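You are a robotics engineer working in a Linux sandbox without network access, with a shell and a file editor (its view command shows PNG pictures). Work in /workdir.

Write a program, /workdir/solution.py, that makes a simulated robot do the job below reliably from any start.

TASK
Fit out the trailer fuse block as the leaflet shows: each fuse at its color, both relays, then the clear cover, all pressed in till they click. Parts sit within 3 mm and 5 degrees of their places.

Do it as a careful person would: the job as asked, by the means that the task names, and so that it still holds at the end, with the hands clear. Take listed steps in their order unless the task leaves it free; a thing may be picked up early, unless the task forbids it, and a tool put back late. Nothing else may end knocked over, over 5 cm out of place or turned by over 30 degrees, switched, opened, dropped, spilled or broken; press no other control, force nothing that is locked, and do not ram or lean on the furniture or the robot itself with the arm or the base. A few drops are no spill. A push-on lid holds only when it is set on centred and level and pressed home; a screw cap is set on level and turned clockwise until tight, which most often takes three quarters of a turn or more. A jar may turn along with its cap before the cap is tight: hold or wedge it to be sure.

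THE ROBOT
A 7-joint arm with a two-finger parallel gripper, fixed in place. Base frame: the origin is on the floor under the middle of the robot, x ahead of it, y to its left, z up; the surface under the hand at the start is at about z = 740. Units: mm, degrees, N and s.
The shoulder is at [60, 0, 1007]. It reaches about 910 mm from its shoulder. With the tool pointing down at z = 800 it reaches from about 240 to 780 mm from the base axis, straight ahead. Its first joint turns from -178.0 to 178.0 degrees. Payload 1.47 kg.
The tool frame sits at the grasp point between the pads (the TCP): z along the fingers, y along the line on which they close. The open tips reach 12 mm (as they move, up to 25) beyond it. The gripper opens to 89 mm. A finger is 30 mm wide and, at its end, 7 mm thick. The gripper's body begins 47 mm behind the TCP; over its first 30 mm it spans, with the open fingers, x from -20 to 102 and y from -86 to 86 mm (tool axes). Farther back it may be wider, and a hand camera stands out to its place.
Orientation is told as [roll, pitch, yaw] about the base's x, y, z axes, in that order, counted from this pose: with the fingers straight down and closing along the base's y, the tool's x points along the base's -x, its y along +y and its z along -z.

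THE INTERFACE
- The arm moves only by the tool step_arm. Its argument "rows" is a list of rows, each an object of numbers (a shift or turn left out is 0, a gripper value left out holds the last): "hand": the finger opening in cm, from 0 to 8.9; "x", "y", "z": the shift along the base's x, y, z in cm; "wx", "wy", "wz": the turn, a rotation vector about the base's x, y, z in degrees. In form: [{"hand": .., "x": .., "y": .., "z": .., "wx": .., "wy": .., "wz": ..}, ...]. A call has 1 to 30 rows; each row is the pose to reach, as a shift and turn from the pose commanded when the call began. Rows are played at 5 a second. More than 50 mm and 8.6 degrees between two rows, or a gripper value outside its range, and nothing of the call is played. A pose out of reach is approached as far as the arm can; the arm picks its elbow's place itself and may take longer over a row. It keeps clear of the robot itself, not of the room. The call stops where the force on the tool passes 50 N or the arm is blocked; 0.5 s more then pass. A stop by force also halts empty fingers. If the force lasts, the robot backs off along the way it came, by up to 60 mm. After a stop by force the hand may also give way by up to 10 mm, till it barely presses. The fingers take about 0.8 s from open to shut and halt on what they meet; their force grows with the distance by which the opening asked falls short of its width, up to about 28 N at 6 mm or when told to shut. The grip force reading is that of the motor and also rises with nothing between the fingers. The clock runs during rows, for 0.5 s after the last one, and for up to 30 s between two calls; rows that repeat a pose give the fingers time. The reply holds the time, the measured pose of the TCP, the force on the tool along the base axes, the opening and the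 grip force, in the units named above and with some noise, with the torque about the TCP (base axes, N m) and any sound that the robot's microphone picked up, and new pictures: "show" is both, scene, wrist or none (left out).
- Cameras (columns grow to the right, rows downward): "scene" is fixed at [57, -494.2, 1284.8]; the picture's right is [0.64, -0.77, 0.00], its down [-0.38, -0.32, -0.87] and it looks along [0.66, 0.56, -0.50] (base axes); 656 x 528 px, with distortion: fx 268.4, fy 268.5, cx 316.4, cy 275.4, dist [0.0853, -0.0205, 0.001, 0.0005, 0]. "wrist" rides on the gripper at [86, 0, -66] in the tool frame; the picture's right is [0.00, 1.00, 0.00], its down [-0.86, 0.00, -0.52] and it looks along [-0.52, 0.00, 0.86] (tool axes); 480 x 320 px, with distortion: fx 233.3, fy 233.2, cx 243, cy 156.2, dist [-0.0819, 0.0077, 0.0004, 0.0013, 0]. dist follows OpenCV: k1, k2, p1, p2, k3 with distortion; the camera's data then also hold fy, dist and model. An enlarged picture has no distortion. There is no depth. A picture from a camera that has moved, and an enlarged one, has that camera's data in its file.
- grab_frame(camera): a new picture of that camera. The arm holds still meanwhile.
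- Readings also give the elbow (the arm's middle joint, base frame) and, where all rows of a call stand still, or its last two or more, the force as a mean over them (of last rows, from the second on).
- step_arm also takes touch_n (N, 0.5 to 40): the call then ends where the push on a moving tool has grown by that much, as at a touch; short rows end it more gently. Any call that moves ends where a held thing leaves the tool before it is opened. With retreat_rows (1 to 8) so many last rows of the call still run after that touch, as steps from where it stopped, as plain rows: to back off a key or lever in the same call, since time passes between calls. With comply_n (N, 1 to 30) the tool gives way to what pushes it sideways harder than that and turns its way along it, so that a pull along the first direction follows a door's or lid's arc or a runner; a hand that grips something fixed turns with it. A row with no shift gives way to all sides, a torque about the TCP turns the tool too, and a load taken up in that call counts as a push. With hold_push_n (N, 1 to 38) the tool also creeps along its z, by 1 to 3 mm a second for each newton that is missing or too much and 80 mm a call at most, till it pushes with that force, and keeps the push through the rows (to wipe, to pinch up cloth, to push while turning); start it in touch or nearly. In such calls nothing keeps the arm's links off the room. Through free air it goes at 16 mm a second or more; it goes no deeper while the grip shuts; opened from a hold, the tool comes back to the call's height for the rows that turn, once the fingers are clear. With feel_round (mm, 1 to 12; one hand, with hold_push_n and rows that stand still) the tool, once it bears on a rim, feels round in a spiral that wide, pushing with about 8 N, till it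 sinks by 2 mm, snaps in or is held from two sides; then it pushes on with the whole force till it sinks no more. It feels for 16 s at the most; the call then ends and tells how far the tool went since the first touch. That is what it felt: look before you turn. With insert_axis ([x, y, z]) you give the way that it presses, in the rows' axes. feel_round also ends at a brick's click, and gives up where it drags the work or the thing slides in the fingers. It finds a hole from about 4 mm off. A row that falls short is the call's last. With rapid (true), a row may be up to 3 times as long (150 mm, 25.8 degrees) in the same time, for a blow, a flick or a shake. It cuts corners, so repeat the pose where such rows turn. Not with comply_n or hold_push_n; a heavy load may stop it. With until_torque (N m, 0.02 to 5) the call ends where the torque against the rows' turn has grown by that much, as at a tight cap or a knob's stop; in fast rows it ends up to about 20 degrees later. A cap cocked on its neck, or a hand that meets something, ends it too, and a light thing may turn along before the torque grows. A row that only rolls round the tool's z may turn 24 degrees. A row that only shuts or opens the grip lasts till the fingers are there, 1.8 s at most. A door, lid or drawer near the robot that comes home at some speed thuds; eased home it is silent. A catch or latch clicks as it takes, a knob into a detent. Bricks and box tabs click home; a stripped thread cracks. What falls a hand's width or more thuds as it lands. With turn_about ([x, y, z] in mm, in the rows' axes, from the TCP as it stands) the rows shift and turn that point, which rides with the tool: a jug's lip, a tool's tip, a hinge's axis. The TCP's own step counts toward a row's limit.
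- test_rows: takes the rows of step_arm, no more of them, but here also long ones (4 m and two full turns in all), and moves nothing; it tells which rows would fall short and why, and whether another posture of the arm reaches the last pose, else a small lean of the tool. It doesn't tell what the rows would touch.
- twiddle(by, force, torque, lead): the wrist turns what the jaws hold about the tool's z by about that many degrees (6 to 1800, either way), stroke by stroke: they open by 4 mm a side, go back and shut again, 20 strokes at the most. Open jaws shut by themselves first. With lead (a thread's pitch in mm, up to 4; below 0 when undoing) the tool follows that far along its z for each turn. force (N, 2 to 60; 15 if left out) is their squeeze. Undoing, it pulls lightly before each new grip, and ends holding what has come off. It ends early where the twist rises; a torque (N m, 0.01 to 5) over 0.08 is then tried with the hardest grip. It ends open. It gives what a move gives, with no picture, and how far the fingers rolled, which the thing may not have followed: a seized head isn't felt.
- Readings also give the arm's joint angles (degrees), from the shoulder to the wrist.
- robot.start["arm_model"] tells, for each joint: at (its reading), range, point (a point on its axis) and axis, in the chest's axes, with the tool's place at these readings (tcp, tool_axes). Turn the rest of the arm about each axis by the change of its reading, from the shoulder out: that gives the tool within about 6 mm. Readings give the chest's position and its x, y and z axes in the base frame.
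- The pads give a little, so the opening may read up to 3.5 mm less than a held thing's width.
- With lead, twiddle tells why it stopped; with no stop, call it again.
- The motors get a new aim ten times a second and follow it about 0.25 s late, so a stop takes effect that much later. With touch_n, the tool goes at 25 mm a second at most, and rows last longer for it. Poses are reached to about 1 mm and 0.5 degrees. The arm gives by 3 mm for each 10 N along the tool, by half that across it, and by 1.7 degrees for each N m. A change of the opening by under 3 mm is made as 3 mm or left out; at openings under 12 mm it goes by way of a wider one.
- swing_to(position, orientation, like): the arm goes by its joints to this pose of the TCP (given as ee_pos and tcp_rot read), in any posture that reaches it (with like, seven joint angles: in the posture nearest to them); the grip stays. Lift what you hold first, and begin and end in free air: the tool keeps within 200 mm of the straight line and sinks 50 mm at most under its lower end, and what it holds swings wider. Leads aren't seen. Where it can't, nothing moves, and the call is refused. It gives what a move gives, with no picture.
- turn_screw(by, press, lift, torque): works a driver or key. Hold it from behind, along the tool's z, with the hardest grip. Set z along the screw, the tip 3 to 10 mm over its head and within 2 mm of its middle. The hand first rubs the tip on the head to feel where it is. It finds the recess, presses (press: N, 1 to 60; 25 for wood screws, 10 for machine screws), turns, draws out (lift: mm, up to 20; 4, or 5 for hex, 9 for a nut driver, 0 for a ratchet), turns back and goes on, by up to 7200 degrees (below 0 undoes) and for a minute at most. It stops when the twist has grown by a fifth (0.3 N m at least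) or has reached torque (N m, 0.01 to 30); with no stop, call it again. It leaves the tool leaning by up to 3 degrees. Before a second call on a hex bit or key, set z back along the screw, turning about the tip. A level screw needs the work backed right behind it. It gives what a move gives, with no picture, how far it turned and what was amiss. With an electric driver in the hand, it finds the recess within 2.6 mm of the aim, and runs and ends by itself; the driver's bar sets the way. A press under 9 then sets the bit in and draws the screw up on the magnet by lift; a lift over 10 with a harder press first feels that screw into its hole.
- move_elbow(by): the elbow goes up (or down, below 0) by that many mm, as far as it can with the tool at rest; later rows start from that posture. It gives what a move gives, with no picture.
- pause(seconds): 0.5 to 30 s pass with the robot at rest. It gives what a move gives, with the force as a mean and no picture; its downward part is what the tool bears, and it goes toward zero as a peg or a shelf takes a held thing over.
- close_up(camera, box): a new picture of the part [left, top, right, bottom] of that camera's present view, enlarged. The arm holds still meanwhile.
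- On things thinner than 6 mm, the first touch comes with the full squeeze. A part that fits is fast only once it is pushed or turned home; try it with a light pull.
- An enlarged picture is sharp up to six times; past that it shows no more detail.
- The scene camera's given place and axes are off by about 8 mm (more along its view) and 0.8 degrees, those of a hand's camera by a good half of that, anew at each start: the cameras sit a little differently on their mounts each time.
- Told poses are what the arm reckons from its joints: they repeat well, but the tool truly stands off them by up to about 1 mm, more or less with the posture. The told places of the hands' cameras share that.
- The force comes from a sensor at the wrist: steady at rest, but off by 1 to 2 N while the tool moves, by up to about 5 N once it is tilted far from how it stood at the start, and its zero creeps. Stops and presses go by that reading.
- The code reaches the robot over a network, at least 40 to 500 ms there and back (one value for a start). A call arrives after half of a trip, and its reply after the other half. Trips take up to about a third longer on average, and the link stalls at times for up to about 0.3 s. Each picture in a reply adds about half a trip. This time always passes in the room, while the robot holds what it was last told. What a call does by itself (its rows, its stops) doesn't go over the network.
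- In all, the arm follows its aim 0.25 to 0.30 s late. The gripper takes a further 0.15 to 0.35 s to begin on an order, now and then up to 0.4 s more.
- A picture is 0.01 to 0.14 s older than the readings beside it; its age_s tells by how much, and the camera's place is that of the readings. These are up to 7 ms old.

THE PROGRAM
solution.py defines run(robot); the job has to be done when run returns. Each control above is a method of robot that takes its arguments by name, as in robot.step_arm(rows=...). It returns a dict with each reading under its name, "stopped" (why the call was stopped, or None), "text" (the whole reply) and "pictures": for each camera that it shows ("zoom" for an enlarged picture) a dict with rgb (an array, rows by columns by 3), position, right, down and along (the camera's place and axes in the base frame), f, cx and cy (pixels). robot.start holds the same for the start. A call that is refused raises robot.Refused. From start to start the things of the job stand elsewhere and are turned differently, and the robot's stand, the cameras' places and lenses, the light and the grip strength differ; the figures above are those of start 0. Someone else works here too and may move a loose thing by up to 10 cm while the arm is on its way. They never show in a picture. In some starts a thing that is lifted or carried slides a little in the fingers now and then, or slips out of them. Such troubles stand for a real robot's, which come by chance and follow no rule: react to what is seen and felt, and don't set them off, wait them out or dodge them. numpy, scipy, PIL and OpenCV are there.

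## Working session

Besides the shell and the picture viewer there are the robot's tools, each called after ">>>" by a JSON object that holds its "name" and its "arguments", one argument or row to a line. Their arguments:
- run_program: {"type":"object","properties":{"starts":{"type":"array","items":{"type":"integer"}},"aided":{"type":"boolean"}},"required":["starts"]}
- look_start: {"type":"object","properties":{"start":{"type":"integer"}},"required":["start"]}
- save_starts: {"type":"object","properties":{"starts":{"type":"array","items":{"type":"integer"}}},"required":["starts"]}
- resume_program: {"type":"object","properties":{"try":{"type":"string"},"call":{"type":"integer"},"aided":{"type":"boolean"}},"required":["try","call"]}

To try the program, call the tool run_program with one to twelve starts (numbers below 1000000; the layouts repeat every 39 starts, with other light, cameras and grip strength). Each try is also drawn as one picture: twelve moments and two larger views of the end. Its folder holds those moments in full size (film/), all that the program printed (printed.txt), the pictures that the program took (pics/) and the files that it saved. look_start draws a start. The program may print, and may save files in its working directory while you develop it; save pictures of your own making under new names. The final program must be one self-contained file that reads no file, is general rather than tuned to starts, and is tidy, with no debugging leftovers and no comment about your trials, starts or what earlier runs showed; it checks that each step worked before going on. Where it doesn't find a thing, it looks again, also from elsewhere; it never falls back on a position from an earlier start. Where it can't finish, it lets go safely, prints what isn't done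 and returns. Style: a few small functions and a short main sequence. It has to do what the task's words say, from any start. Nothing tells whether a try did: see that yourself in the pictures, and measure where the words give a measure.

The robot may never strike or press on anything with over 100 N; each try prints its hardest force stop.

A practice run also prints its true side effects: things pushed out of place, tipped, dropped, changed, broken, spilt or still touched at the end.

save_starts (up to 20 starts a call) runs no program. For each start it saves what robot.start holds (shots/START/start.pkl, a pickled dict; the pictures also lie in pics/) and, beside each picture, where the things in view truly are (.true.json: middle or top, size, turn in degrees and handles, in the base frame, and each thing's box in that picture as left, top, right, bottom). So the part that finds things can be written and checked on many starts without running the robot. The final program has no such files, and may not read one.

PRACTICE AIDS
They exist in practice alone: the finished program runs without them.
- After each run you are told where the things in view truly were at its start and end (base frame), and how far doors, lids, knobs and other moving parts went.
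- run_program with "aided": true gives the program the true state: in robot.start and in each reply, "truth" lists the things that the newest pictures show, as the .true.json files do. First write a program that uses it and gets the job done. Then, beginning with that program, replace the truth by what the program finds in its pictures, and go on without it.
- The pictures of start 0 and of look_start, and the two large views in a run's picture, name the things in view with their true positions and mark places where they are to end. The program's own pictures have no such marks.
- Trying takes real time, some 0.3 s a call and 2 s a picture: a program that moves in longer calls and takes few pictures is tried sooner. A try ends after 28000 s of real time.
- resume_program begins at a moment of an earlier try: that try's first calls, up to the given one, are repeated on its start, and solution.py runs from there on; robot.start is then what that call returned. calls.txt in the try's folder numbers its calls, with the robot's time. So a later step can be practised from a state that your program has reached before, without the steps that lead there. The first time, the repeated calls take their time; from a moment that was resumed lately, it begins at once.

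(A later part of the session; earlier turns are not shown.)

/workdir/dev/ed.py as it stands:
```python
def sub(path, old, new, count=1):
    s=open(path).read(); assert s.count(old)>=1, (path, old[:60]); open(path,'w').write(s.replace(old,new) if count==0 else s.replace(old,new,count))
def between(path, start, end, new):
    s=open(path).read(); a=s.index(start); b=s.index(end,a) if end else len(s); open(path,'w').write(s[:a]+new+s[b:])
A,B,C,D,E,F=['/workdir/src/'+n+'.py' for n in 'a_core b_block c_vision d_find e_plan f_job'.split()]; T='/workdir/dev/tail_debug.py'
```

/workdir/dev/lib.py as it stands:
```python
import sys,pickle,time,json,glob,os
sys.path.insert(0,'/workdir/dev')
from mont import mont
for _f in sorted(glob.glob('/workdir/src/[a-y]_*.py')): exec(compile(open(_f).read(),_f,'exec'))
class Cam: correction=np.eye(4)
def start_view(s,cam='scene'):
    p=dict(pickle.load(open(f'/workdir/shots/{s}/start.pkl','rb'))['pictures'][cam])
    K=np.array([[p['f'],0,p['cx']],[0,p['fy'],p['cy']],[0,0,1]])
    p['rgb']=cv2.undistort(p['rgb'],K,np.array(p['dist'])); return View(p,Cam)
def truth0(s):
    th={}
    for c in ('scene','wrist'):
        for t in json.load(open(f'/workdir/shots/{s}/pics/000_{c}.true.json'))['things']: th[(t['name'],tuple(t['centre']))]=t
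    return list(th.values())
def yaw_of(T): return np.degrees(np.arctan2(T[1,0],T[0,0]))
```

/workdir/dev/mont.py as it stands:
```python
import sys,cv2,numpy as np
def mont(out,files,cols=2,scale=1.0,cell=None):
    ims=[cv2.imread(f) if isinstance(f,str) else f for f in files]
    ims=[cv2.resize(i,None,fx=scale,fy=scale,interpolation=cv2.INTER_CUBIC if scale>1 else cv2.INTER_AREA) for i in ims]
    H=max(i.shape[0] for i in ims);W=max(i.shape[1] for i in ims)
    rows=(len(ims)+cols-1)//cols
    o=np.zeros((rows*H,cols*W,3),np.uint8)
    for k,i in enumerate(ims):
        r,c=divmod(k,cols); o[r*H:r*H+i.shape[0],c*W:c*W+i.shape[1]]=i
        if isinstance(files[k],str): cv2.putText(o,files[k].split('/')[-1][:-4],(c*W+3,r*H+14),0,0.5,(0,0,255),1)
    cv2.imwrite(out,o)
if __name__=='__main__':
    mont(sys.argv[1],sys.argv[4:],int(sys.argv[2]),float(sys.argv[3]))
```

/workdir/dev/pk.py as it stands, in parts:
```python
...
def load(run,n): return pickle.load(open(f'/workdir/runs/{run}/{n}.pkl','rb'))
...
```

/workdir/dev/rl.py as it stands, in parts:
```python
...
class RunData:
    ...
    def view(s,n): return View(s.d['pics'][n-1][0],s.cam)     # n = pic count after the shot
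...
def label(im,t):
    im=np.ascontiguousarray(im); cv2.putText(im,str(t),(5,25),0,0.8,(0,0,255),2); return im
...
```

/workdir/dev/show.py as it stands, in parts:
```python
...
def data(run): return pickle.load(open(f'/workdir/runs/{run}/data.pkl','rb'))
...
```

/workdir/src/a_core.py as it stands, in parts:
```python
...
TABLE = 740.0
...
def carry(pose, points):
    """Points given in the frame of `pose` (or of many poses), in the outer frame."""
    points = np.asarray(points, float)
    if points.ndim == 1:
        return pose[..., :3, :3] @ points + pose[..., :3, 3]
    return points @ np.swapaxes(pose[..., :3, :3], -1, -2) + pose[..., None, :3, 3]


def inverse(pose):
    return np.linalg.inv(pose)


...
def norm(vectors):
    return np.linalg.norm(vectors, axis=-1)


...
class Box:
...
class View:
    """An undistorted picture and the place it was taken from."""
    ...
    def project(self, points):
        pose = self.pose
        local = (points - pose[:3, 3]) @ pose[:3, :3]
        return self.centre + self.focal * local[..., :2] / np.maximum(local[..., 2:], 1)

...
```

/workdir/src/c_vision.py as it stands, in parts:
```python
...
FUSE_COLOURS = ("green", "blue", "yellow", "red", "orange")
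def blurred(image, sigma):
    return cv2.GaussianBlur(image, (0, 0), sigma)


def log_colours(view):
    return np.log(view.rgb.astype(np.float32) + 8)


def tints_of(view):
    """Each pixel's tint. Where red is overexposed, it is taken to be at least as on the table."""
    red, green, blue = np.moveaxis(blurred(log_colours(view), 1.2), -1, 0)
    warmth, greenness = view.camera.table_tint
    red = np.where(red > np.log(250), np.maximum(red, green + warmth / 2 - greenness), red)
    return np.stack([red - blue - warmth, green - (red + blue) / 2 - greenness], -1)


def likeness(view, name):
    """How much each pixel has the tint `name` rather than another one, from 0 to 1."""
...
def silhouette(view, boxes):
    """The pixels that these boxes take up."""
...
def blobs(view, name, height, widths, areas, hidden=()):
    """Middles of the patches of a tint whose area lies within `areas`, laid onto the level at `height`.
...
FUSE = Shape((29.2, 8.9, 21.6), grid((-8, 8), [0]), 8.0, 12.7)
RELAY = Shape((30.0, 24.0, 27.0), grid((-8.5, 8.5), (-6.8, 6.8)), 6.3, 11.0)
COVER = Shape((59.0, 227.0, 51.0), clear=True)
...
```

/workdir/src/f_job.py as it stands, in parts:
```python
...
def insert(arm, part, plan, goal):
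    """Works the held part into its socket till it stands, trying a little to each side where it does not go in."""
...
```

>>> {"name": "run_program", "arguments": {
  "starts": [44,45,50,51,52,53,55,58,62,67,70,71]
}}

```text
start 44: the program ran to its end; ended at 1056 s after 628 calls; force stops 0; side effects: none; picture: runs/046_start44/film.png
truly, at the start (base frame, mm): red fuse middle [421.0, 288.0, 744.0], turned 155.0 degrees; yellow fuse middle [769.0, 306.0, 744.0], turned -97.0 degrees; green fuse middle [520.0, 197.0, 744.0], turned 77.0 degrees; orange fuse middle [537.0, 118.0, 744.0], turned -11.0 degrees; blue fuse middle [646.0, 152.0, 744.0], turned 180.0 degrees; relay middle [647.0, -221.0, 752.0], turned -176.0 degrees; relay middle [541.0, -375.0, 752.0], turned -10.0 degrees; fuse block cover middle [788.0, -347.0, 765.0], turned 67.0 degrees; purple fuse middle [590.0, 268.0, 765.0], turned -90.0 degrees; fuse holder middle [590.0, 250.0, 750.0], turned -90.0 degrees
truly, at the end (base frame, mm): red fuse middle [581.0, -20.0, 786.0], turned -90.0 degrees; yellow fuse middle [581.0, 4.0, 786.0], turned -90.0 degrees; green fuse middle [580.0, 52.0, 785.0], turned 90.0 degrees; orange fuse middle [581.0, -44.0, 786.0], turned -90.0 degrees; blue fuse middle [581.0, 28.0, 786.0], turned -90.0 degrees; relay middle [581.0, -82.0, 789.0], turned -90.0 degrees; relay middle [580.0, -125.0, 789.0], turned -90.0 degrees; fuse block cover middle [580.0, -40.0, 790.0], turned 90.0 degrees; leaflet middle [786.0, 18.0, 873.0], turned -90.0 degrees; relay holder middle [555.0, -280.0, 750.0], turned -90.0 degrees; fuse holder middle [590.0, 250.0, 750.0], turned -90.0 degrees; purple fuse middle [590.0, 268.0, 765.0], turned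 -90.0 degrees
The fuse block is fitted out.

start 45: the program ran to its end; ended at 1032 s after 594 calls; force stops 0; side effects: none; picture: runs/046_start45/film.png
truly, at the start (base frame, mm): red fuse middle [270.0, 449.0, 744.0], turned 75.0 degrees; yellow fuse middle [184.0, 593.0, 744.0], turned -6.0 degrees; green fuse middle [301.0, 392.0, 744.0], turned -40.0 degrees; orange fuse middle [362.0, 330.0, 744.0], turned -115.0 degrees; blue fuse middle [372.0, 518.0, 744.0], turned -20.0 degrees; relay middle [568.0, 243.0, 752.0], turned -124.0 degrees; relay middle [533.0, 127.0, 752.0], turned 179.0 degrees; fuse block cover middle [865.0, 200.0, 765.0], turned -52.0 degrees; relay holder middle [732.0, 194.0, 750.0], turned -45.0 degrees
truly, at the end (base frame, mm): red fuse middle [566.0, 396.0, 786.0], turned -45.0 degrees; yellow fuse middle [549.0, 413.0, 786.0], turned -45.0 degrees; green fuse middle [515.0, 447.0, 786.0], turned 135.0 degrees; orange fuse middle [583.0, 379.0, 786.0], turned -45.0 degrees; blue fuse middle [532.0, 430.0, 785.0], turned -45.0 degrees; relay middle [640.0, 321.0, 789.0], turned -45.0 degrees; relay middle [610.0, 352.0, 789.0], turned 135.0 degrees; fuse block cover middle [580.0, 382.0, 790.0], turned -45.0 degrees; relay holder middle [732.0, 194.0, 750.0], turned -45.0 degrees; leaflet middle [824.0, 576.0, 873.0], turned -59.0 degrees; fuse holder middle [382.0, 594.0, 750.0], turned -45.0 degrees; purple fuse middle [369.0, 606.0, 765.0], turned -45.0 degrees
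The fuse block is fitted out.

start 50: the program ran to its end; ended at 1161 s after 626 calls; force stops 2, the hardest at 50 N; side effects: none; picture: runs/046_start50/film.png
truly, at the start (base frame, mm): red fuse middle [432.0, 162.0, 744.0], turned 27.0 degrees; yellow fuse middle [454.0, 252.0, 744.0], turned 69.0 degrees; green fuse middle [364.0, -22.0, 744.0], turned -157.0 degrees; orange fuse middle [570.0, -5.0, 765.0], turned -99.0 degrees; blue fuse middle [479.0, -44.0, 744.0], turned 19.0 degrees; relay middle [496.0, -410.0, 752.0], turned 178.0 degrees; relay middle [376.0, -455.0, 752.0], turned 125.0 degrees; fuse block cover middle [688.0, -519.0, 765.0], turned -95.0 degrees; relay holder middle [400.0, -379.0, 750.0], turned -69.0 degrees; fuse holder middle [578.0, 46.0, 750.0], turned -99.0 degrees; purple fuse middle [581.0, 64.0, 765.0], turned -99.0 degrees; leaflet middle [832.0, -119.0, 873.0], turned -104.0 degrees
truly, at the end (base frame, mm): red fuse middle [531.0, -220.0, 786.0], turned -90.0 degrees; yellow fuse middle [531.0, -196.0, 786.0], turned -90.0 degrees; green fuse middle [530.0, -148.0, 785.0], turned 90.0 degrees; orange fuse middle [530.0, -244.0, 786.0], turned -90.0 degrees; blue fuse middle [530.0, -172.0, 786.0], turned -90.0 degrees; relay middle [530.0, -282.0, 789.0], turned -90.0 degrees; relay middle [530.0, -325.0, 789.0], turned 90.0 degrees; fuse block cover middle [530.0, -240.0, 790.0], turned -90.0 degrees; relay holder middle [400.0, -379.0, 750.0], turned -69.0 degrees; fuse holder middle [578.0, 47.0, 750.0], turned -99.0 degrees; leaflet middle [832.0, -119.0, 873.0], turned -104.0 degrees; purple fuse middle [581.0, 64.0, 765.0], turned -99.0 degrees
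green fuse: the held thing left the tool; the commanded pose is now the measured one
green fuse: the held thing left the tool; the commanded pose is now the measured one
yellow fuse: the held thing left the tool; the commanded pose is now the measured one
relay 1: stopped in row 12: the held thing left the tool; the commanded pose is now the measured one
The fuse block is fitted out.

start 51: the program ran to its end; ended at 1145 s after 582 calls; force stops 1, the hardest at 50 N; side effects: none; picture: runs/046_start51/film.png
truly, at the start (base frame, mm): red fuse middle [406.0, 142.0, 744.0], turned 38.0 degrees; yellow fuse middle [470.0, 238.0, 744.0], turned 33.0 degrees; green fuse middle [433.0, 48.0, 744.0], turned 150.0 degrees; orange fuse middle [518.0, 184.0, 744.0], turned -87.0 degrees; blue fuse middle [494.0, 111.0, 744.0], turned -78.0 degrees; relay middle [408.0, -215.0, 752.0], turned -78.0 degrees; relay middle [394.0, -347.0, 752.0], turned 128.0 degrees; fuse block cover middle [644.0, -353.0, 765.0], turned -90.0 degrees; purple fuse middle [590.0, 218.0, 765.0], turned -90.0 degrees; fuse holder middle [590.0, 200.0, 750.0], turned -90.0 degrees
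truly, at the end (base frame, mm): red fuse middle [580.0, -70.0, 785.0], turned -90.0 degrees; yellow fuse middle [581.0, -46.0, 786.0], turned -90.0 degrees; green fuse middle [580.0, 2.0, 786.0], turned -90.0 degrees; orange fuse middle [580.0, -94.0, 785.0], turned -90.0 degrees; blue fuse middle [580.0, -22.0, 785.0], turned -90.0 degrees; relay middle [580.0, -132.0, 789.0], turned -90.0 degrees; relay middle [580.0, -175.0, 789.0], turned -90.0 degrees; fuse block cover middle [580.0, -90.0, 790.0], turned -90.0 degrees; leaflet middle [847.0, -116.0, 873.0], turned -73.0 degrees; relay holder middle [555.0, -330.0, 750.0], turned -90.0 degrees; fuse holder middle [590.0, 200.0, 750.0], turned -90.0 degrees; purple fuse middle [590.0, 218.0, 765.0], turned -90.0 degrees
red fuse: no free way found
The fuse block is fitted out.

start 52: the program ran to its end; ended at 1183 s after 637 calls; force stops 2, the hardest at 50 N; side effects: none; picture: runs/046_start52/film.png
truly, at the start (base frame, mm): red fuse middle [385.0, 121.0, 744.0], turned -101.0 degrees; yellow fuse middle [527.0, 369.0, 744.0], turned -112.0 degrees; green fuse middle [466.0, 111.0, 744.0], turned 87.0 degrees; orange fuse middle [676.0, 120.0, 744.0], turned 124.0 degrees; blue fuse middle [653.0, 19.0, 744.0], turned -97.0 degrees; relay middle [661.0, -128.0, 752.0], turned 155.0 degrees; relay middle [426.0, -279.0, 752.0], turned -16.0 degrees; fuse block cover middle [676.0, -398.0, 765.0], turned -6.0 degrees; relay holder middle [505.0, -330.0, 750.0], turned -90.0 degrees
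truly, at the end (base frame, mm): red fuse middle [530.0, -70.0, 786.0], turned -90.0 degrees; yellow fuse middle [530.0, -46.0, 786.0], turned -90.0 degrees; green fuse middle [530.0, 2.0, 786.0], turned -90.0 degrees; orange fuse middle [530.0, -94.0, 786.0], turned -90.0 degrees; blue fuse middle [530.0, -22.0, 785.0], turned -90.0 degrees; relay middle [530.0, -132.0, 789.0], turned -90.0 degrees; relay middle [530.0, -175.0, 789.0], turned -90.0 degrees; fuse block cover middle [530.0, -90.0, 790.0], turned 90.0 degrees; relay holder middle [505.0, -330.0, 750.0], turned -90.0 degrees; fuse holder middle [540.0, 200.0, 750.0], turned -90.0 degrees; leaflet middle [850.0, -37.0, 873.0], turned -91.0 degrees; purple fuse middle [540.0, 218.0, 765.0], turned -90.0 degrees
green fuse: the fingers stand 0 mm apart
The fuse block is fitted out.

start 53: the program ran to its end; ended at 949 s after 584 calls; force stops 1, the hardest at 50 N; side effects: none; picture: runs/046_start53/film.png
truly, at the start (base frame, mm): red fuse middle [484.0, 307.0, 744.0], turned 10.0 degrees; yellow fuse middle [542.0, 276.0, 744.0], turned -62.0 degrees; green fuse middle [343.0, 102.0, 744.0], turned 45.0 degrees; orange fuse middle [604.0, 52.0, 744.0], turned -174.0 degrees; blue fuse middle [386.0, -15.0, 744.0], turned 34.0 degrees; relay middle [437.0, -300.0, 752.0], turned -156.0 degrees; relay middle [409.0, -395.0, 752.0], turned 29.0 degrees; fuse block cover middle [801.0, -427.0, 765.0], turned 179.0 degrees; relay holder middle [505.0, -380.0, 750.0], turned -90.0 degrees
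truly, at the end (base frame, mm): red fuse middle [530.0, -120.0, 785.0], turned -90.0 degrees; yellow fuse middle [531.0, -96.0, 786.0], turned -90.0 degrees; green fuse middle [530.0, -48.0, 785.0], turned -90.0 degrees; orange fuse middle [530.0, -144.0, 785.0], turned -90.0 degrees; blue fuse middle [530.0, -72.0, 786.0], turned -90.0 degrees; relay middle [530.0, -182.0, 789.0], turned -90.0 degrees; relay middle [530.0, -225.0, 789.0], turned -90.0 degrees; fuse block cover middle [530.0, -140.0, 790.0], turned -90.0 degrees; leaflet middle [805.0, -93.0, 873.0], turned -106.0 degrees; relay holder middle [505.0, -380.0, 750.0], turned -90.0 degrees; fuse holder middle [540.0, 150.0, 750.0], turned -90.0 degrees; purple fuse middle [540.0, 168.0, 765.0], turned -90.0 degrees
orange fuse: something lies in its way
The fuse block is fitted out.

start 55: the program ran to its end; ended at 965 s after 582 calls; force stops 0; side effects: none; picture: runs/046_start55/film.png
truly, at the start (base frame, mm): red fuse middle [419.0, 548.0, 744.0], turned -78.0 degrees; yellow fuse middle [504.0, 484.0, 744.0], turned -80.0 degrees; green fuse middle [441.0, 307.0, 744.0], turned -2.0 degrees; orange fuse middle [592.0, 332.0, 765.0], turned -113.0 degrees; blue fuse middle [535.0, 355.0, 744.0], turned 139.0 degrees; relay middle [390.0, -23.0, 752.0], turned -151.0 degrees; relay middle [512.0, -200.0, 752.0], turned 127.0 degrees; fuse block cover middle [649.0, -166.0, 765.0], turned 120.0 degrees
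truly, at the end (base frame, mm): red fuse middle [530.0, 130.0, 786.0], turned -90.0 degrees; yellow fuse middle [531.0, 154.0, 786.0], turned -90.0 degrees; green fuse middle [530.0, 202.0, 786.0], turned -90.0 degrees; orange fuse middle [530.0, 106.0, 785.0], turned -90.0 degrees; blue fuse middle [530.0, 178.0, 785.0], turned -90.0 degrees; relay middle [531.0, 25.0, 789.0], turned -90.0 degrees; relay middle [531.0, 68.0, 789.0], turned -90.0 degrees; fuse block cover middle [530.0, 110.0, 790.0], turned 90.0 degrees; relay holder middle [431.0, -94.0, 750.0], turned -92.0 degrees; fuse holder middle [612.0, 380.0, 750.0], turned -113.0 degrees; leaflet middle [861.0, 83.0, 873.0], turned -88.0 degrees
yellow fuse: it is no longer where it was
The fuse block is fitted out.

start 58: the program ran to its end; ended at 887 s after 564 calls; force stops 1, the hardest at 50 N; side effects: none; picture: runs/046_start58/film.png
truly, at the start (base frame, mm): red fuse middle [109.0, 646.0, 744.0], turned -148.0 degrees; yellow fuse middle [171.0, 579.0, 744.0], turned -156.0 degrees; green fuse middle [216.0, 542.0, 744.0], turned 164.0 degrees; orange fuse middle [289.0, 573.0, 744.0], turned 93.0 degrees; blue fuse middle [306.0, 457.0, 744.0], turned 50.0 degrees; relay middle [405.0, 332.0, 752.0], turned -26.0 degrees; relay middle [562.0, 213.0, 752.0], turned -16.0 degrees; fuse block cover middle [801.0, 285.0, 765.0], turned -32.0 degrees; purple fuse middle [299.0, 677.0, 765.0], turned -45.0 degrees; fuse holder middle [311.0, 665.0, 750.0], turned -45.0 degrees
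truly, at the end (base frame, mm): red fuse middle [495.0, 467.0, 785.0], turned -45.0 degrees; yellow fuse middle [478.0, 484.0, 786.0], turned -45.0 degrees; green fuse middle [444.0, 518.0, 786.0], turned 135.0 degrees; orange fuse middle [512.0, 450.0, 786.0], turned -45.0 degrees; blue fuse middle [461.0, 501.0, 785.0], turned -45.0 degrees; relay middle [569.0, 393.0, 789.0], turned -45.0 degrees; relay middle [539.0, 423.0, 789.0], turned -45.0 degrees; fuse block cover middle [509.0, 453.0, 790.0], turned -45.0 degrees; relay holder middle [661.0, 265.0, 750.0], turned -45.0 degrees; leaflet middle [788.0, 570.0, 873.0], turned -39.0 degrees; fuse holder middle [311.0, 665.0, 750.0], turned -45.0 degrees; purple fuse middle [299.0, 677.0, 765.0], turned -45.0 degrees
The fuse block is fitted out.

start 62: the program ran to its end; ended at 1254 s after 682 calls; force stops 1, the hardest at 50 N; side effects: none; picture: runs/046_start62/film.png
truly, at the start (base frame, mm): red fuse middle [417.0, 391.0, 744.0], turned -133.0 degrees; yellow fuse middle [598.0, 321.0, 765.0], turned -89.0 degrees; green fuse middle [508.0, 304.0, 744.0], turned 118.0 degrees; orange fuse middle [398.0, 213.0, 744.0], turned -112.0 degrees; blue fuse middle [452.0, 72.0, 744.0], turned 52.0 degrees; relay middle [432.0, -177.0, 752.0], turned -40.0 degrees; relay middle [617.0, -355.0, 752.0], turned -120.0 degrees; fuse block cover middle [729.0, -354.0, 765.0], turned -103.0 degrees; relay holder middle [555.0, -280.0, 750.0], turned -90.0 degrees
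truly, at the end (base frame, mm): red fuse middle [580.0, -20.0, 785.0], turned -90.0 degrees; yellow fuse middle [580.0, 4.0, 785.0], turned -90.0 degrees; green fuse middle [580.0, 52.0, 786.0], turned 90.0 degrees; orange fuse middle [580.0, -44.0, 785.0], turned -90.0 degrees; blue fuse middle [580.0, 28.0, 785.0], turned -90.0 degrees; relay middle [580.0, -125.0, 789.0], turned -90.0 degrees; relay middle [580.0, -82.0, 789.0], turned -90.0 degrees; fuse block cover middle [580.0, -40.0, 790.0], turned -90.0 degrees; leaflet middle [845.0, 11.0, 873.0], turned -82.0 degrees; relay holder middle [555.0, -280.0, 750.0], turned -90.0 degrees; fuse holder middle [597.0, 234.0, 750.0], turned -89.0 degrees; purple fuse middle [598.0, 251.0, 765.0], turned -90.0 degrees
cover: the held thing left the tool; the commanded pose is now the measured one
cover: it does not go in
The fuse block is fitted out.

start 67: the program ran to its end; ended at 882 s after 522 calls; force stops 0; side effects: none; picture: runs/046_start67/film.png
truly, at the start (base frame, mm): red fuse middle [637.0, 101.0, 744.0], turned 61.0 degrees; yellow fuse middle [471.0, 148.0, 744.0], turned 24.0 degrees; green fuse middle [633.0, 1.0, 744.0], turned 107.0 degrees; orange fuse middle [399.0, -37.0, 744.0], turned -10.0 degrees; blue fuse middle [458.0, -52.0, 744.0], turned -137.0 degrees; relay middle [390.0, -370.0, 752.0], turned 23.0 degrees; relay middle [568.0, -662.0, 752.0], turned -40.0 degrees; fuse block cover middle [670.0, -586.0, 765.0], turned -74.0 degrees; purple fuse middle [540.0, 18.0, 765.0], turned -90.0 degrees; fuse holder middle [540.0, 0.0, 750.0], turned -90.0 degrees
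truly, at the end (base frame, mm): red fuse middle [530.0, -270.0, 786.0], turned 90.0 degrees; yellow fuse middle [531.0, -246.0, 785.0], turned -90.0 degrees; green fuse middle [530.0, -198.0, 785.0], turned 90.0 degrees; orange fuse middle [361.0, -266.0, 744.0], turned -90.0 degrees; blue fuse middle [530.0, -222.0, 785.0], turned -90.0 degrees; relay middle [390.0, -370.0, 752.0], turned 23.0 degrees; relay middle [568.0, -662.0, 752.0], turned -40.0 degrees; fuse block cover middle [670.0, -586.0, 765.0], turned -74.0 degrees; fuse holder middle [540.0, 0.0, 750.0], turned -90.0 degrees; purple fuse middle [540.0, 18.0, 765.0], turned -90.0 degrees; relay holder middle [505.0, -530.0, 750.0], turned -90.0 degrees; leaflet middle [807.0, -222.0, 873.0], turned -98.0 degrees
red fuse: the held thing left the tool; the commanded pose is now the measured one
Not done: orange fuse, relay 1, relay 2, cover

start 70: the program ran to its end; ended at 909 s after 518 calls; force stops 2, the hardest at 52 N; side effects: none; picture: runs/046_start70/film.png
truly, at the start (base frame, mm): red fuse middle [639.0, 329.0, 744.0], turned 102.0 degrees; yellow fuse middle [469.0, 365.0, 744.0], turned -171.0 degrees; green fuse middle [645.0, 162.0, 744.0], turned -103.0 degrees; orange fuse middle [540.0, 248.0, 765.0], turned -90.0 degrees; blue fuse middle [350.0, 93.0, 744.0], turned -119.0 degrees; relay middle [365.0, -196.0, 768.0], turned -71.0 degrees; relay middle [551.0, -367.0, 752.0], turned -39.0 degrees; fuse block cover middle [653.0, -283.0, 765.0], turned 74.0 degrees; relay holder middle [373.0, -221.0, 750.0], turned -71.0 degrees
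truly, at the end (base frame, mm): red fuse middle [530.0, 30.0, 786.0], turned -90.0 degrees; yellow fuse middle [530.0, 54.0, 785.0], turned -90.0 degrees; green fuse middle [530.0, 102.0, 785.0], turned -90.0 degrees; orange fuse middle [530.0, 6.0, 785.0], turned -90.0 degrees; blue fuse middle [530.0, 78.0, 785.0], turned -90.0 degrees; relay middle [530.0, -75.0, 789.0], turned -90.0 degrees; relay middle [530.0, -32.0, 789.0], turned -90.0 degrees; fuse block cover middle [530.0, 10.0, 790.0], turned 90.0 degrees; leaflet middle [808.0, 94.0, 873.0], turned -96.0 degrees; relay holder middle [374.0, -221.0, 750.0], turned -71.0 degrees; fuse holder middle [540.0, 300.0, 750.0], turned -90.0 degrees; purple fuse middle [540.0, 318.0, 765.0], turned -90.0 degrees
yellow fuse: the held thing left the tool; the commanded pose is now the measured one
yellow fuse: the held thing left the tool; the commanded pose is now the measured one
The fuse block is fitted out.

start 71: the program ran to its end; ended at 1080 s after 549 calls; force stops 1, the hardest at 50 N; side effects: none; picture: runs/046_start71/film.png
truly, at the start (base frame, mm): red fuse middle [825.0, 208.0, 744.0], turned -52.0 degrees; yellow fuse middle [552.0, 155.0, 744.0], turned 92.0 degrees; green fuse middle [739.0, 6.0, 744.0], turned 73.0 degrees; orange fuse middle [504.0, -31.0, 744.0], turned -177.0 degrees; blue fuse middle [463.0, -87.0, 744.0], turned 118.0 degrees; relay middle [474.0, -357.0, 752.0], turned 13.0 degrees; relay middle [514.0, -478.0, 752.0], turned -121.0 degrees; fuse block cover middle [727.0, -482.0, 765.0], turned 76.0 degrees; purple fuse middle [640.0, 118.0, 765.0], turned -90.0 degrees; fuse holder middle [640.0, 100.0, 750.0], turned -90.0 degrees
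truly, at the end (base frame, mm): red fuse middle [630.0, -170.0, 785.0], turned -90.0 degrees; yellow fuse middle [630.0, -146.0, 785.0], turned -90.0 degrees; green fuse middle [630.0, -98.0, 785.0], turned 90.0 degrees; orange fuse middle [630.0, -194.0, 785.0], turned -90.0 degrees; blue fuse middle [630.0, -122.0, 785.0], turned -90.0 degrees; relay middle [630.0, -275.0, 789.0], turned 90.0 degrees; relay middle [630.0, -232.0, 789.0], turned -90.0 degrees; fuse block cover middle [630.0, -190.0, 790.0], turned -90.0 degrees; relay holder middle [605.0, -430.0, 750.0], turned -90.0 degrees; leaflet middle [935.0, -106.0, 873.0], turned -80.0 degrees; fuse holder middle [640.0, 100.0, 750.0], turned -90.0 degrees; purple fuse middle [640.0, 118.0, 765.0], turned -90.0 degrees
green fuse: the fingers stand 0 mm apart
The fuse block is fitted out.
```

```bash
cd /workdir; grep -v "^    \." runs/046_start67/log.txt | sed -n '/SNAP orange/,$p' | cut -c1-170; for s in 44 45 50 51 52 53 55 58 62 67 70 71; do echo -n "$s: ref $(grep -c REFUSED runs/046_start$s/log.txt) | "; grep "^fit_part\|^fit_cover" runs/046_start$s/log.txt | sed 's/.*), \([0-9.-]*\)).*/\1/' | tr '\n' ' '; echo; done
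```

```text
SNAP orange fuse time 665.7
fit_part -> (P([393.9, -36.3, 744.5] r[64, -76, -76]), 0.64) [pic 58 call 401 cpu 1.6]
inspect orange fuse [395.4, -44.9, 755.0] 1 -> P([393.9, -36.3, 744.5] r[64, -76, -76]) [pic 58 call 401 cpu 2.3]
plan_transfer -> None [pic 58 call 401 cpu 0.4]
plan_transfer -> T(grasp [-0.0, 10.1, -2.2] z[0.0, -0.41, -0.91] w29 o41 goal P([530.9, -294.6, 797.0] r[0, 0, -180]) q[58, 66, -54, 133, 145, -25, -39] q[-44, 37, 4, 81,
plan_transfer -> T(grasp [-0.0, -1.7, 0.3] z[0.0, -1.0, 0.03] w29 o41 goal P([360.9, -260.7, 744.4] r[0, -127, -127]) q[-6, -9, 0, 153, 0, 38, 3] q[-43, 2, 1, 141, 2, 38,
plan_transfer -> T(grasp [-0.0, 10.1, -2.2] z[0.0, -0.41, -0.91] w29 o41 goal P([530.9, -294.6, 797.0] r[0, 0, -180]) q[58, 66, -54, 133, 145, -25, -39] q[-44, 37, 4, 81,
plan_lay_out orange fuse P([393.9, -36.3, 744.5] r[64, -76, -76]) -> T(grasp [-0.0, -1.7, 0.3] z[0.0, -1.0, 0.03] w29 o41 goal P([360.9, -260.7, 744.4] r[0, -127, -127]) 
check_place orange fuse P([393.9, -36.3, 744.5] r[64, -76, -76]) -> P([393.6, -36.0, 744.5] r[64, -76, -76]) [pic 59 call 405 cpu 0.1]
touch_down P([394.2, -36.1, 767.7] r[-179, 15, 3]) 0 3 -> 0.01 [pic 59 call 408 cpu 0.0]
pick_up -> P([0.2, 0.0, 23.5] r[-68, -68, 70]) [pic 59 call 409 cpu 0.1]
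touch_down P([360.9, -261.3, 767.9] r[-126, 126, 2]) 10 3 -> 0.00 [pic 59 call 414 cpu 0.0]
fit_part -> (P([568.6, -212.3, 758.8] r[65, 14, -11]), 0.37) [pic 64 call 432 cpu 1.6]
inspect orange fuse [361.4, -260.0, 765.0] 1 -> None [pic 64 call 432 cpu 2.0]
fit_part -> (P([573.7, -210.0, 755.4] r[46, -68, -72]), 0.36) [pic 68 call 446 cpu 1.5]
inspect orange fuse [575.9, -200.9, 755.0] 1 -> None [pic 68 call 446 cpu 1.9]
fit_part -> (P([573.1, -209.7, 755.9] r[45, -67, -69]), 0.36) [pic 78 call 481 cpu 1.5]
inspect orange fuse [575.3, -200.6, 755.0] 1 -> None [pic 78 call 481 cpu 1.8]
fit_part -> (P([572.9, -209.8, 755.5] r[43, -66, -70]), 0.36) [pic 88 call 520 cpu 1.5]
inspect orange fuse [577.9, -201.5, 755.0] 0.80 -> None [pic 88 call 520 cpu 1.9]
install orange fuse -> False [pic 88 call 520 cpu 17.3]
44: ref 0 | 0.78 0.80 0.85 0.80 0.78 0.79 0.79 0.82 0.86 0.85 0.55 0.56 0.56 0.46 0.52 
45: ref 0 | 0.81 0.85 0.81 0.81 0.79 0.85 0.87 0.62 0.56 0.57 0.60 0.58 
50: ref 0 | 0.80 0.82 0.83 0.82 0.82 0.81 0.83 0.81 0.80 0.82 0.58 0.51 0.59 0.52 
51: ref 3 | 0.75 0.68 0.73 0.72 0.73 0.72 0.70 0.69 0.74 0.79 0.49 0.52 0.53 
52: ref 0 | 0.77 0.79 0.79 0.75 0.78 0.79 0.80 0.77 0.80 0.82 0.55 0.54 0.58 0.50 
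53: ref 1 | 0.66 0.61 0.64 0.71 0.69 0.68 0.73 0.81 0.72 0.55 0.57 0.44 
55: ref 0 | 0.77 0.79 0.67 0.77 0.79 0.73 0.77 0.71 0.79 0.53 0.51 0.49 0.55 
58: ref 0 | 0.82 0.82 0.84 0.82 0.82 0.80 0.84 0.85 0.59 0.59 0.60 
62: ref 0 | 0.71 0.77 0.75 0.87 0.75 0.76 0.83 0.76 0.77 0.50 0.49 0.57 0.55 0.52 
67: ref 0 | 0.70 0.68 0.70 0.65 0.76 0.65 0.63 0.66 0.64 0.37 0.36 0.36 0.36 
70: ref 0 | 0.82 0.80 0.75 0.83 0.86 0.80 0.84 0.86 0.57 0.66 0.59 
71: ref 0 | 0.79 0.84 0.81 0.83 0.81 0.83 0.82 0.80 0.58 0.57 0.58 0.55 
```

```bash
cd /workdir && cat > /tmp/v.py <<'E'
import sys; sys.path.insert(0,'/workdir/dev')
from rl import *
r=RunData('046_start67'); ims=[]
print(r.cam.table_tint)
p=np.array([361,-266,748.])
for n in (55,60,73,74,83,84):
    v=r.view(n); u=v.project(p if n>55 else np.array([394,-36,748.])); print(n,u.round(),v.rgb.shape)
    if not(0<u[0]<v.rgb.shape[1] and 0<u[1]<v.rgb.shape[0]): continue
    x,y=u.astype(int); s=np.s_[max(0,y-60):y+60,max(0,x-80):x+80]
    like=(likeness(v,'orange')*255).astype(np.uint8)
    t=tints_of(v); print('   tint',t[y-6:y+7:6,x-6:x+7:6].reshape(-1,2).round(2).tolist(),v.rgb[y,x])
    ims.append(np.vstack([label(cv2.resize(v.rgb[s][:,:,::-1],(320,240)),n),cv2.resize(np.dstack([like[s]]*3),(320,240))]))
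v=r.view(60); top=cv2.resize(v.rgb[:,:,::-1],(720,480))
cv2.imwrite('/workdir/pics/m.png',np.hstack([top]+ims[:3]))
E
python /tmp/v.py
```

```text
[0.22549105 0.04474974]
55 [236. 148.] (320, 480, 3)
   tint [[0.88, 0.05], [0.9, 0.05], [0.92, 0.06], [0.87, 0.05], [0.88, 0.05], [0.9, 0.05], [0.82, 0.05], [0.85, 0.05], [0.87, 0.04]] [255 159  79]
60 [241. 152.] (320, 480, 3)
   tint [[-0.11, -0.03], [0.23, -0.01], [0.28, 0.05], [0.42, 0.09], [0.48, 0.11], [0.5, 0.11], [0.51, 0.12], [0.5, 0.11], [0.5, 0.11]] [255 209 122]
73 [-145.  218.] (320, 480, 3)
74 [220. 205.] (320, 480, 3)
   tint [[0.53, 0.06], [0.52, 0.06], [-0.06, -0.03], [0.53, 0.06], [0.52, 0.06], [0.28, -0.03], [0.55, 0.06], [0.54, 0.05], [-0.01, -0.04]] [254 192 115]
83 [-139.  201.] (320, 480, 3)
84 [220. 203.] (320, 480, 3)
   tint [[0.83, 0.1], [0.83, 0.1], [0.02, -0.05], [0.85, 0.09], [0.85, 0.09], [0.33, -0.03], [0.84, 0.08], [0.87, 0.07], [0.05, -0.06]] [255 167  81]
```

View /workdir/pics/m.png

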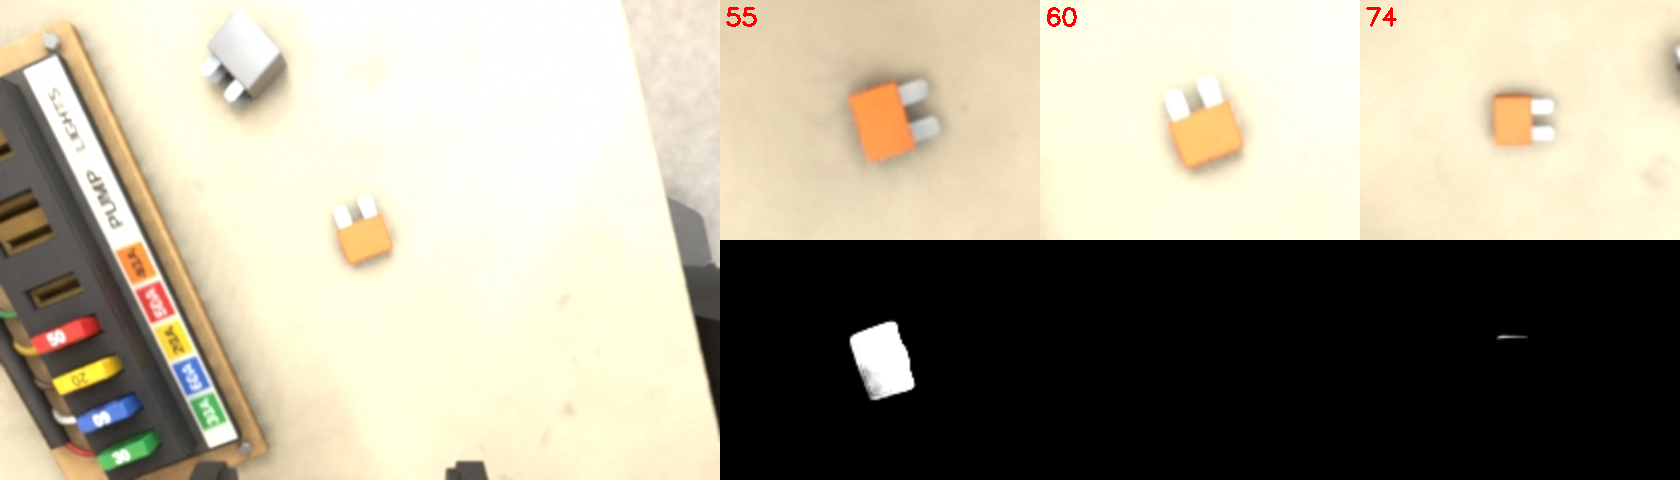

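```bash
cd /workdir && cat > /tmp/v.py <<'E'
import sys; sys.path.insert(0,'/workdir/dev')
from rl import *
for f in sorted(glob.glob('/workdir/runs/0[234]*/data.pkl')):
    run=f.split('/')[-2]; r=RunData(run)
    if len(r.d['pics'])<50 or run[:3] in('043','044'): continue
    m=np.array([np.median(p[0]['rgb'][::4,::4],(0,1)) for p in r.d['pics']]); c=np.array([(p[0]['rgb'][::4,::4]>=250).mean((0,1)) for p in r.d['pics']])
    print(run,'medR min/med/max',m[:,0].min(),np.median(m[:,0]),m[:,0].max(),'maxG,B',m[:,1].max(),m[:,2].max(),'clip max',c.max(0).round(2),'tint',r.cam.table_tint.round(2))
E
python /tmp/v.py; python - <<'E'
import pickle,numpy as np
v=[np.percentile(pickle.load(open(f'/workdir/shots/{s}/start.pkl','rb'))['pictures']['wrist']['rgb'][...,0],80) for s in range(39)]
print(np.sort(v))
E
```

```text
022_start26 medR min/med/max 100.0 167.0 205.0 maxG,B 198.0 182.0 clip max [0.   0.01 0.01] tint [0.15 0.03]
022_start6 medR min/med/max 74.0 142.0 179.0 maxG,B 171.0 153.0 clip max [0. 0. 0.] tint [0.18 0.03]
022_start7 medR min/med/max 111.0 168.0 208.0 maxG,B 189.0 156.0 clip max [0. 0. 0.] tint [0.33 0.06]
022_start8 medR min/med/max 93.5 145.0 174.0 maxG,B 168.0 154.0 clip max [0. 0. 0.] tint [0.15 0.03]
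028_start23 medR min/med/max 108.0 173.5 215.0 maxG,B 194.0 171.0 clip max [0. 0. 0.] tint [0.19 0.04]
028_start3 medR min/med/max 67.0 153.0 197.0 maxG,B 198.0 182.0 clip max [0. 0. 0.] tint [0.11 0.04]
028_start30 medR min/med/max 110.0 177.5 225.0 maxG,B 213.0 189.0 clip max [0.03 0.01 0.01] tint [0.21 0.04]
033_start18 medR min/med/max 124.0 176.0 220.0 maxG,B 207.0 178.0 clip max [0. 0. 0.] tint [0.25 0.05]
033_start23 medR min/med/max 115.0 171.0 207.0 maxG,B 195.0 173.0 clip max [0. 0. 0.] tint [0.19 0.04]
033_start3 medR min/med/max 68.0 156.0 198.0 maxG,B 198.0 181.0 clip max [0. 0. 0.] tint [0.11 0.04]
033_start36 medR min/med/max 127.0 180.0 216.0 maxG,B 207.0 180.0 clip max [0.04 0.01 0.01] tint [0.2  0.05]
034_start1 medR min/med/max 68.0 174.0 241.0 maxG,B 221.0 197.0 clip max [0.15 0.   0.01] tint [0.21 0.02]
034_start2 medR min/med/max 99.0 157.0 208.0 maxG,B 197.0 174.0 clip max [0. 0. 0.] tint [0.19 0.04]
034_start4 medR min/med/max 119.0 189.0 235.0 maxG,B 214.0 186.0 clip max [0.13 0.01 0.01] tint [0.26 0.03]
034_start9 medR min/med/max 78.0 176.5 222.0 maxG,B 201.0 166.0 clip max [0.1  0.01 0.  ] tint [0.31 0.05]
045_start1 medR min/med/max 116.0 180.0 214.0 maxG,B 199.0 179.0 clip max [0.02 0.   0.  ] tint [0.21 0.02]
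045_start2 medR min/med/max 114.0 168.0 216.0 maxG,B 205.0 182.0 clip max [0.   0.   0.01] tint [0.19 0.04]
045_start4 medR min/med/max 135.0 200.0 240.0 maxG,B 219.0 191.0 clip max [0.34 0.08 0.01] tint [0.26 0.03]
045_start9 medR min/med/max 102.0 188.0 247.0 maxG,B 226.0 188.0 clip max [0.36 0.03 0.03] tint [0.31 0.05]
046_start44 medR min/med/max 99.0 173.0 230.0 maxG,B 216.0 192.0 clip max [0.04 0.01 0.01] tint [0.18 0.06]
046_start45 medR min/med/max 110.0 159.0 195.0 maxG,B 181.0 157.0 clip max [0. 0. 0.] tint [0.22 0.03]
046_start50 medR min/med/max 118.0 184.0 222.0 maxG,B 206.0 183.0 clip max [0.01 0.   0.01] tint [0.21 0.03]
046_start51 medR min/med/max 118.5 193.0 230.0 maxG,B 214.0 188.0 clip max [0.08 0.   0.01] tint [0.2  0.03]
046_start52 medR min/med/max 100.5 169.0 222.0 maxG,B 208.0 181.0 clip max [0.04 0.   0.  ] tint [0.24 0.04]
046_start53 medR min/med/max 137.0 183.0 249.0 maxG,B 234.0 207.0 clip max [0.5  0.02 0.01] tint [0.22 0.03]
046_start55 medR min/med/max 128.0 182.0 238.0 maxG,B 219.0 188.0 clip max [0.07 0.01 0.01] tint [0.26 0.04]
046_start58 medR min/med/max 100.0 150.0 190.0 maxG,B 173.0 144.0 clip max [0. 0. 0.] tint [0.32 0.05]
046_start62 medR min/med/max 114.0 168.5 232.0 maxG,B 218.0 185.0 clip max [0.01 0.01 0.01] tint [0.27 0.06]
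046_start67 medR min/med/max 136.0 228.0 255.0 maxG,B 255.0 235.0 clip max [0.97 0.91 0.17] tint [0.23 0.04]
046_start70 medR min/med/max 96.0 178.0 213.0 maxG,B 199.0 171.0 clip max [0.04 0.01 0.01] tint [0.24 0.04]
046_start71 medR min/med/max 100.0 195.0 243.0 maxG,B 227.0 200.0 clip max [0.36 0.04 0.01] tint [0.24 0.03]
[152. 159. 160. 161. 166. 169. 170. 175. 179. 179. 180. 180. 182. 186.
 188. 189. 189. 191. 191. 199. 199. 199. 200. 201. 202. 202. 203. 205.
 209. 210. 213. 214. 215. 215. 216. 222. 234. 243. 253.]
```

```bash
cd /workdir && cat > dev/mk_set.py <<'E'
# dataset of accepted inspections: (run, name, pose, pic number of the last view)
import sys,re; sys.path.insert(0,'/workdir/dev')
from rl import *
out=[]
for f in sorted(glob.glob('/workdir/runs/0[234]*/data.pkl')):
    run=f.split('/')[-2]; r=RunData(run)
    if len(r.d['pics'])<50 or run[:3] in('043','044'): continue
    ev={n:res for k,n,res in r.d['ev'] if k in('fit_part','fit_cover')}
    for l in open(f.replace('data.pkl','log.txt')):
        m=re.match(r'inspect (\w+).*-> P.*\[pic (\d+)',l)
        if m and int(m[2]) in ev and ev[int(m[2])][1]>0.44:
            n=int(m[2]); pose,q=ev[n]
            class C: correction=r.cam.correction; table_tint=r.cam.table_tint
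            out.append(dict(run=run,tint=m[1],pose=pose,q=q,pics=[r.d['pics'][k-1][0] for k in range(n-3,n+1)],correction=C.correction,table_tint=C.table_tint,block=r.block))
pickle.dump(out,open('/workdir/dev/insp.pkl','wb')); print(len(out))
E
python dev/mk_set.py; cat > /tmp/v.py <<'E'
import sys; sys.path.insert(0,'/workdir/dev')
from rl import *
S=pickle.load(open('/workdir/dev/insp.pkl','rb')); st={}
for s in S:
    class C: correction=s['correction']; table_tint=s['table_tint']
    shape={'relay':RELAY,'cover':COVER}.get(s['tint'],FUSE)
    if s['pose'][2,3]>754 and shape is not COVER: continue
    for p in s['pics'][:1]:
        v=View(p,C); m=silhouette(v,[Box(s['pose'],shape.size*0.6)]); ring=silhouette(v,[Box(s['pose'],shape.size+50)])&~silhouette(v,[Box(s['pose'],shape.size+25)])
        if m.sum()<20: continue
        c=np.median(v.rgb[m],0); t=np.median(v.rgb[ring],0); g=np.median(v.rgb,(0,1))
        if max(c.max(),t.max())<250:
            st.setdefault(s['tint'],[]).append(np.r_[np.log((c+8)/(t+8)),np.log((c+8)/(g+8))])
            w=likeness(v,'wood')>0.9; w=cv2.erode(w.astype(np.uint8),np.ones((15,15)))>0
            if w.sum()>300: st.setdefault('wood',[]).append(np.r_[np.log((np.median(v.rgb[w],0)+8)/(g+8)),np.log((np.percentile(v.rgb[w],95,0)+8)/(g+8))])
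for k,a in st.items():
    a=np.array(a); print(k,len(a)); print(np.percentile(a,[0,10,50,90,100],0).round(2))
E
python /tmp/v.py
```

```text
418
green 65
[[-1.05 -0.19 -0.59 -1.03 -0.23 -0.6 ]
 [-0.94 -0.15 -0.54 -0.97 -0.18 -0.57]
 [-0.87 -0.13 -0.5  -0.86 -0.11 -0.49]
 [-0.78 -0.09 -0.44 -0.75 -0.06 -0.39]
 [-0.69  0.01 -0.25 -0.64 -0.02 -0.3 ]]
wood 322
[[-0.53 -0.69 -1.05 -0.39 -0.51 -0.65]
 [-0.02 -0.18 -0.45  0.05 -0.11 -0.35]
 [ 0.07 -0.07 -0.32  0.12 -0.02 -0.26]
 [ 0.14  0.   -0.22  0.18  0.06 -0.12]
 [ 0.24  0.1  -0.1   0.26  0.14 -0.03]]
blue 55
[[-1.01 -0.53  0.11 -1.08 -0.56  0.12]
 [-0.94 -0.5   0.13 -0.98 -0.53  0.13]
 [-0.88 -0.47  0.17 -0.89 -0.46  0.19]
 [-0.8  -0.4   0.24 -0.79 -0.39  0.24]
 [-0.73 -0.34  0.45 -0.66 -0.3   0.31]]
yellow 58
[[ 0.13  0.02 -1.06  0.03 -0.09 -1.12]
 [ 0.16  0.03 -0.98  0.13 -0.   -1.01]
 [ 0.19  0.06 -0.87  0.18  0.06 -0.89]
 [ 0.23  0.11 -0.71  0.24  0.12 -0.7 ]
 [ 0.46  0.37 -0.49  0.31  0.21 -0.63]]
red 63
[[-0.14 -1.07 -0.98 -0.14 -1.1  -1.01]
 [-0.1  -1.01 -0.9  -0.1  -1.07 -0.96]
 [ 0.04 -0.87 -0.77  0.03 -0.87 -0.75]
 [ 0.06 -0.79 -0.68  0.07 -0.76 -0.65]
 [ 0.09 -0.68 -0.57  0.11 -0.63 -0.52]]
orange 36
[[ 0.14 -0.39 -1.27  0.11 -0.48 -1.39]
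 [ 0.16 -0.35 -0.94  0.15 -0.35 -0.92]
 [ 0.19 -0.32 -0.85  0.2  -0.31 -0.82]
 [ 0.24 -0.29 -0.75  0.23 -0.26 -0.72]
 [ 0.3  -0.23 -0.65  0.26 -0.17 -0.58]]
relay 53
[[-0.2  -0.15 -0.02 -0.23 -0.17 -0.04]
 [-0.2  -0.14 -0.01 -0.22 -0.16 -0.02]
 [-0.17 -0.11  0.03 -0.19 -0.12  0.02]
 [-0.13 -0.08  0.07 -0.15 -0.08  0.07]
 [-0.04  0.03  0.34 -0.14 -0.05  0.1 ]]
cover 42
[[-0.45 -0.36 -0.31 -0.43 -0.36 -0.3 ]
 [-0.43 -0.34 -0.28 -0.43 -0.35 -0.29]
 [-0.39 -0.3  -0.24 -0.37 -0.29 -0.22]
 [-0.35 -0.25 -0.17 -0.33 -0.22 -0.13]
 [-0.26 -0.17 -0.1  -0.28 -0.18 -0.12]]
```

```bash
cd /workdir && grep -h "fit_leaflet" runs/04[56]*/log.txt | sed 's/.*, \([0-9.-]*\)).*/\1/' | tr '\n' ' '; cat > dev/t_exp.py <<'E'
import sys; sys.path.insert(0,'/workdir/dev')
from rl import *
import lib
S=pickle.load(open('/workdir/dev/insp.pkl','rb'))
def views_of(s,level):
    class C: correction=s['correction']; table_tint=s['table_tint']
    g=1 if level is None else level/np.median(s['pics'][0]['rgb'][...,1])/np.exp(s['table_tint'][0]/2-s['table_tint'][1])
    return [View(dict(p,rgb=np.clip(p['rgb']*g,0,255).astype(np.uint8)),C) for p in s['pics']]
def sight(v,tint):
    if tint=='cover': return blobs(v,tint,TABLE+35,(7.5,15),(3000,40000))
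    w,a=((6,12),(400,2600)) if tint=='relay' else ((10,5),(120,1600))
    return blobs(v,tint,TABLE+15,w,a)
if __name__=='__main__':
  for level in (None,255,285,315):
    st={}
    for s in S[::2]:
        v=views_of(s,level)[0]; p=s['pose'][:3,3]; b=sight(v,s['tint'])
        d=[norm((x-p)[:2]) for x in b]; e=st.setdefault(s['tint'],[0,0,0,0]); e[0]+=1; e[1]+=not(d and min(d)<25)
        loc=[carry(inverse(s['block']),x) for x,k in zip(b,d) if k>=25]; e[2]+=sum(not(abs(x)<80 and abs(y)<140) and x<150 for x,y,_ in loc)
        if s['tint'] in FUSE_COLOURS: e[3]+=any(norm((x-p)[:2])<12 for o in FUSE_COLOURS if o!=s['tint'] for x in sight(v,o))
    print(level,'n,missed,false,confused',st)
E
python dev/t_exp.py; python - <<'E'
import sys; sys.path.insert(0,'/workdir/dev')
from ed import *
between(C,'def tints_of(view):','def likeness','''def tints_of(view):
    """Each pixel's tint. Overexposed red and green are restored from the blue, which shows how bright the light is."""
    red, green, blue = np.moveaxis(blurred(log_colours(view), 1.2), -1, 0)
    warmth, greenness = view.camera.table_tint
    light = np.maximum(blue, np.median(blue))
    red = np.where(red > np.log(256), np.maximum(red, light + warmth + 0.3 * (light - blue)), red)
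    green = np.where(green > np.log(256), np.maximum(green, light + warmth / 2 + greenness), green)
    return np.stack([red - blue - warmth, green - (red + blue) / 2 - greenness], -1)


''')
E
python dev/t_exp.py
```

```text
0.91 0.86 0.79 0.84 0.86 0.81 0.92 0.93 0.89 0.82 0.88 0.94 0.91 0.87 0.89 0.89 None n,missed,false,confused {'green': [35, 0, 0, 0], 'yellow': [38, 0, 0, 0], 'red': [34, 0, np.int64(2), 2], 'orange': [24, 0, 0, 0], 'relay': [27, 0, np.int64(19), 0], 'blue': [31, 0, 0, 0], 'cover': [20, 1, np.int64(2), 0]}
255 n,missed,false,confused {'green': [35, 0, 0, 0], 'yellow': [38, 0, np.int64(3), 0], 'red': [34, 0, np.int64(3), 2], 'orange': [24, 21, 0, 0], 'relay': [27, 0, np.int64(26), 0], 'blue': [31, 0, 0, 0], 'cover': [20, 1, np.int64(2), 0]}
285 n,missed,false,confused {'green': [35, 0, 0, 0], 'yellow': [38, 1, np.int64(20), 0], 'red': [34, 0, np.int64(3), 2], 'orange': [24, 23, 0, 10], 'relay': [27, 1, np.int64(15), 0], 'blue': [31, 0, 0, 0], 'cover': [20, 1, np.int64(1), 0]}
315 n,missed,false,confused {'green': [35, 0, 0, 0], 'yellow': [38, 1, np.int64(22), 0], 'red': [34, 0, np.int64(3), 2], 'orange': [24, 24, 0, 23], 'relay': [27, 15, np.int64(8), 0], 'blue': [31, 0, 0, 0], 'cover': [20, 1, np.int64(1), 0]}
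None n,missed,false,confused {'green': [35, 0, 0, 0], 'yellow': [38, 0, 0, 0], 'red': [34, 0, np.int64(2), 2], 'orange': [24, 0, 0, 0], 'relay': [27, 0, np.int64(19), 0], 'blue': [31, 0, 0, 0], 'cover': [20, 0, 0, 0]}
255 n,missed,false,confused {'green': [35, 0, 0, 0], 'yellow': [38, 0, np.int64(3), 1], 'red': [34, 0, np.int64(3), 1], 'orange': [24, 1, np.int64(13), 0], 'relay': [27, 0, np.int64(18), 0], 'blue': [31, 0, 0, 0], 'cover': [20, 1, np.int64(2), 0]}
285 n,missed,false,confused {'green': [35, 0, 0, 0], 'yellow': [38, 0, np.int64(1), 3], 'red': [34, 0, np.int64(3), 1], 'orange': [24, 2, np.int64(11), 0], 'relay': [27, 3, np.int64(15), 0], 'blue': [31, 0, 0, 0], 'cover': [20, 1, np.int64(2), 0]}
315 n,missed,false,confused {'green': [35, 0, 0, 0], 'yellow': [38, 0, np.int64(1), 17], 'red': [34, 0, np.int64(3), 15], 'orange': [24, 3, np.int64(43), 0], 'relay': [27, 22, np.int64(8), 0], 'blue': [31, 0, 0, 0], 'cover': [20, 1, np.int64(1), 0]}
```

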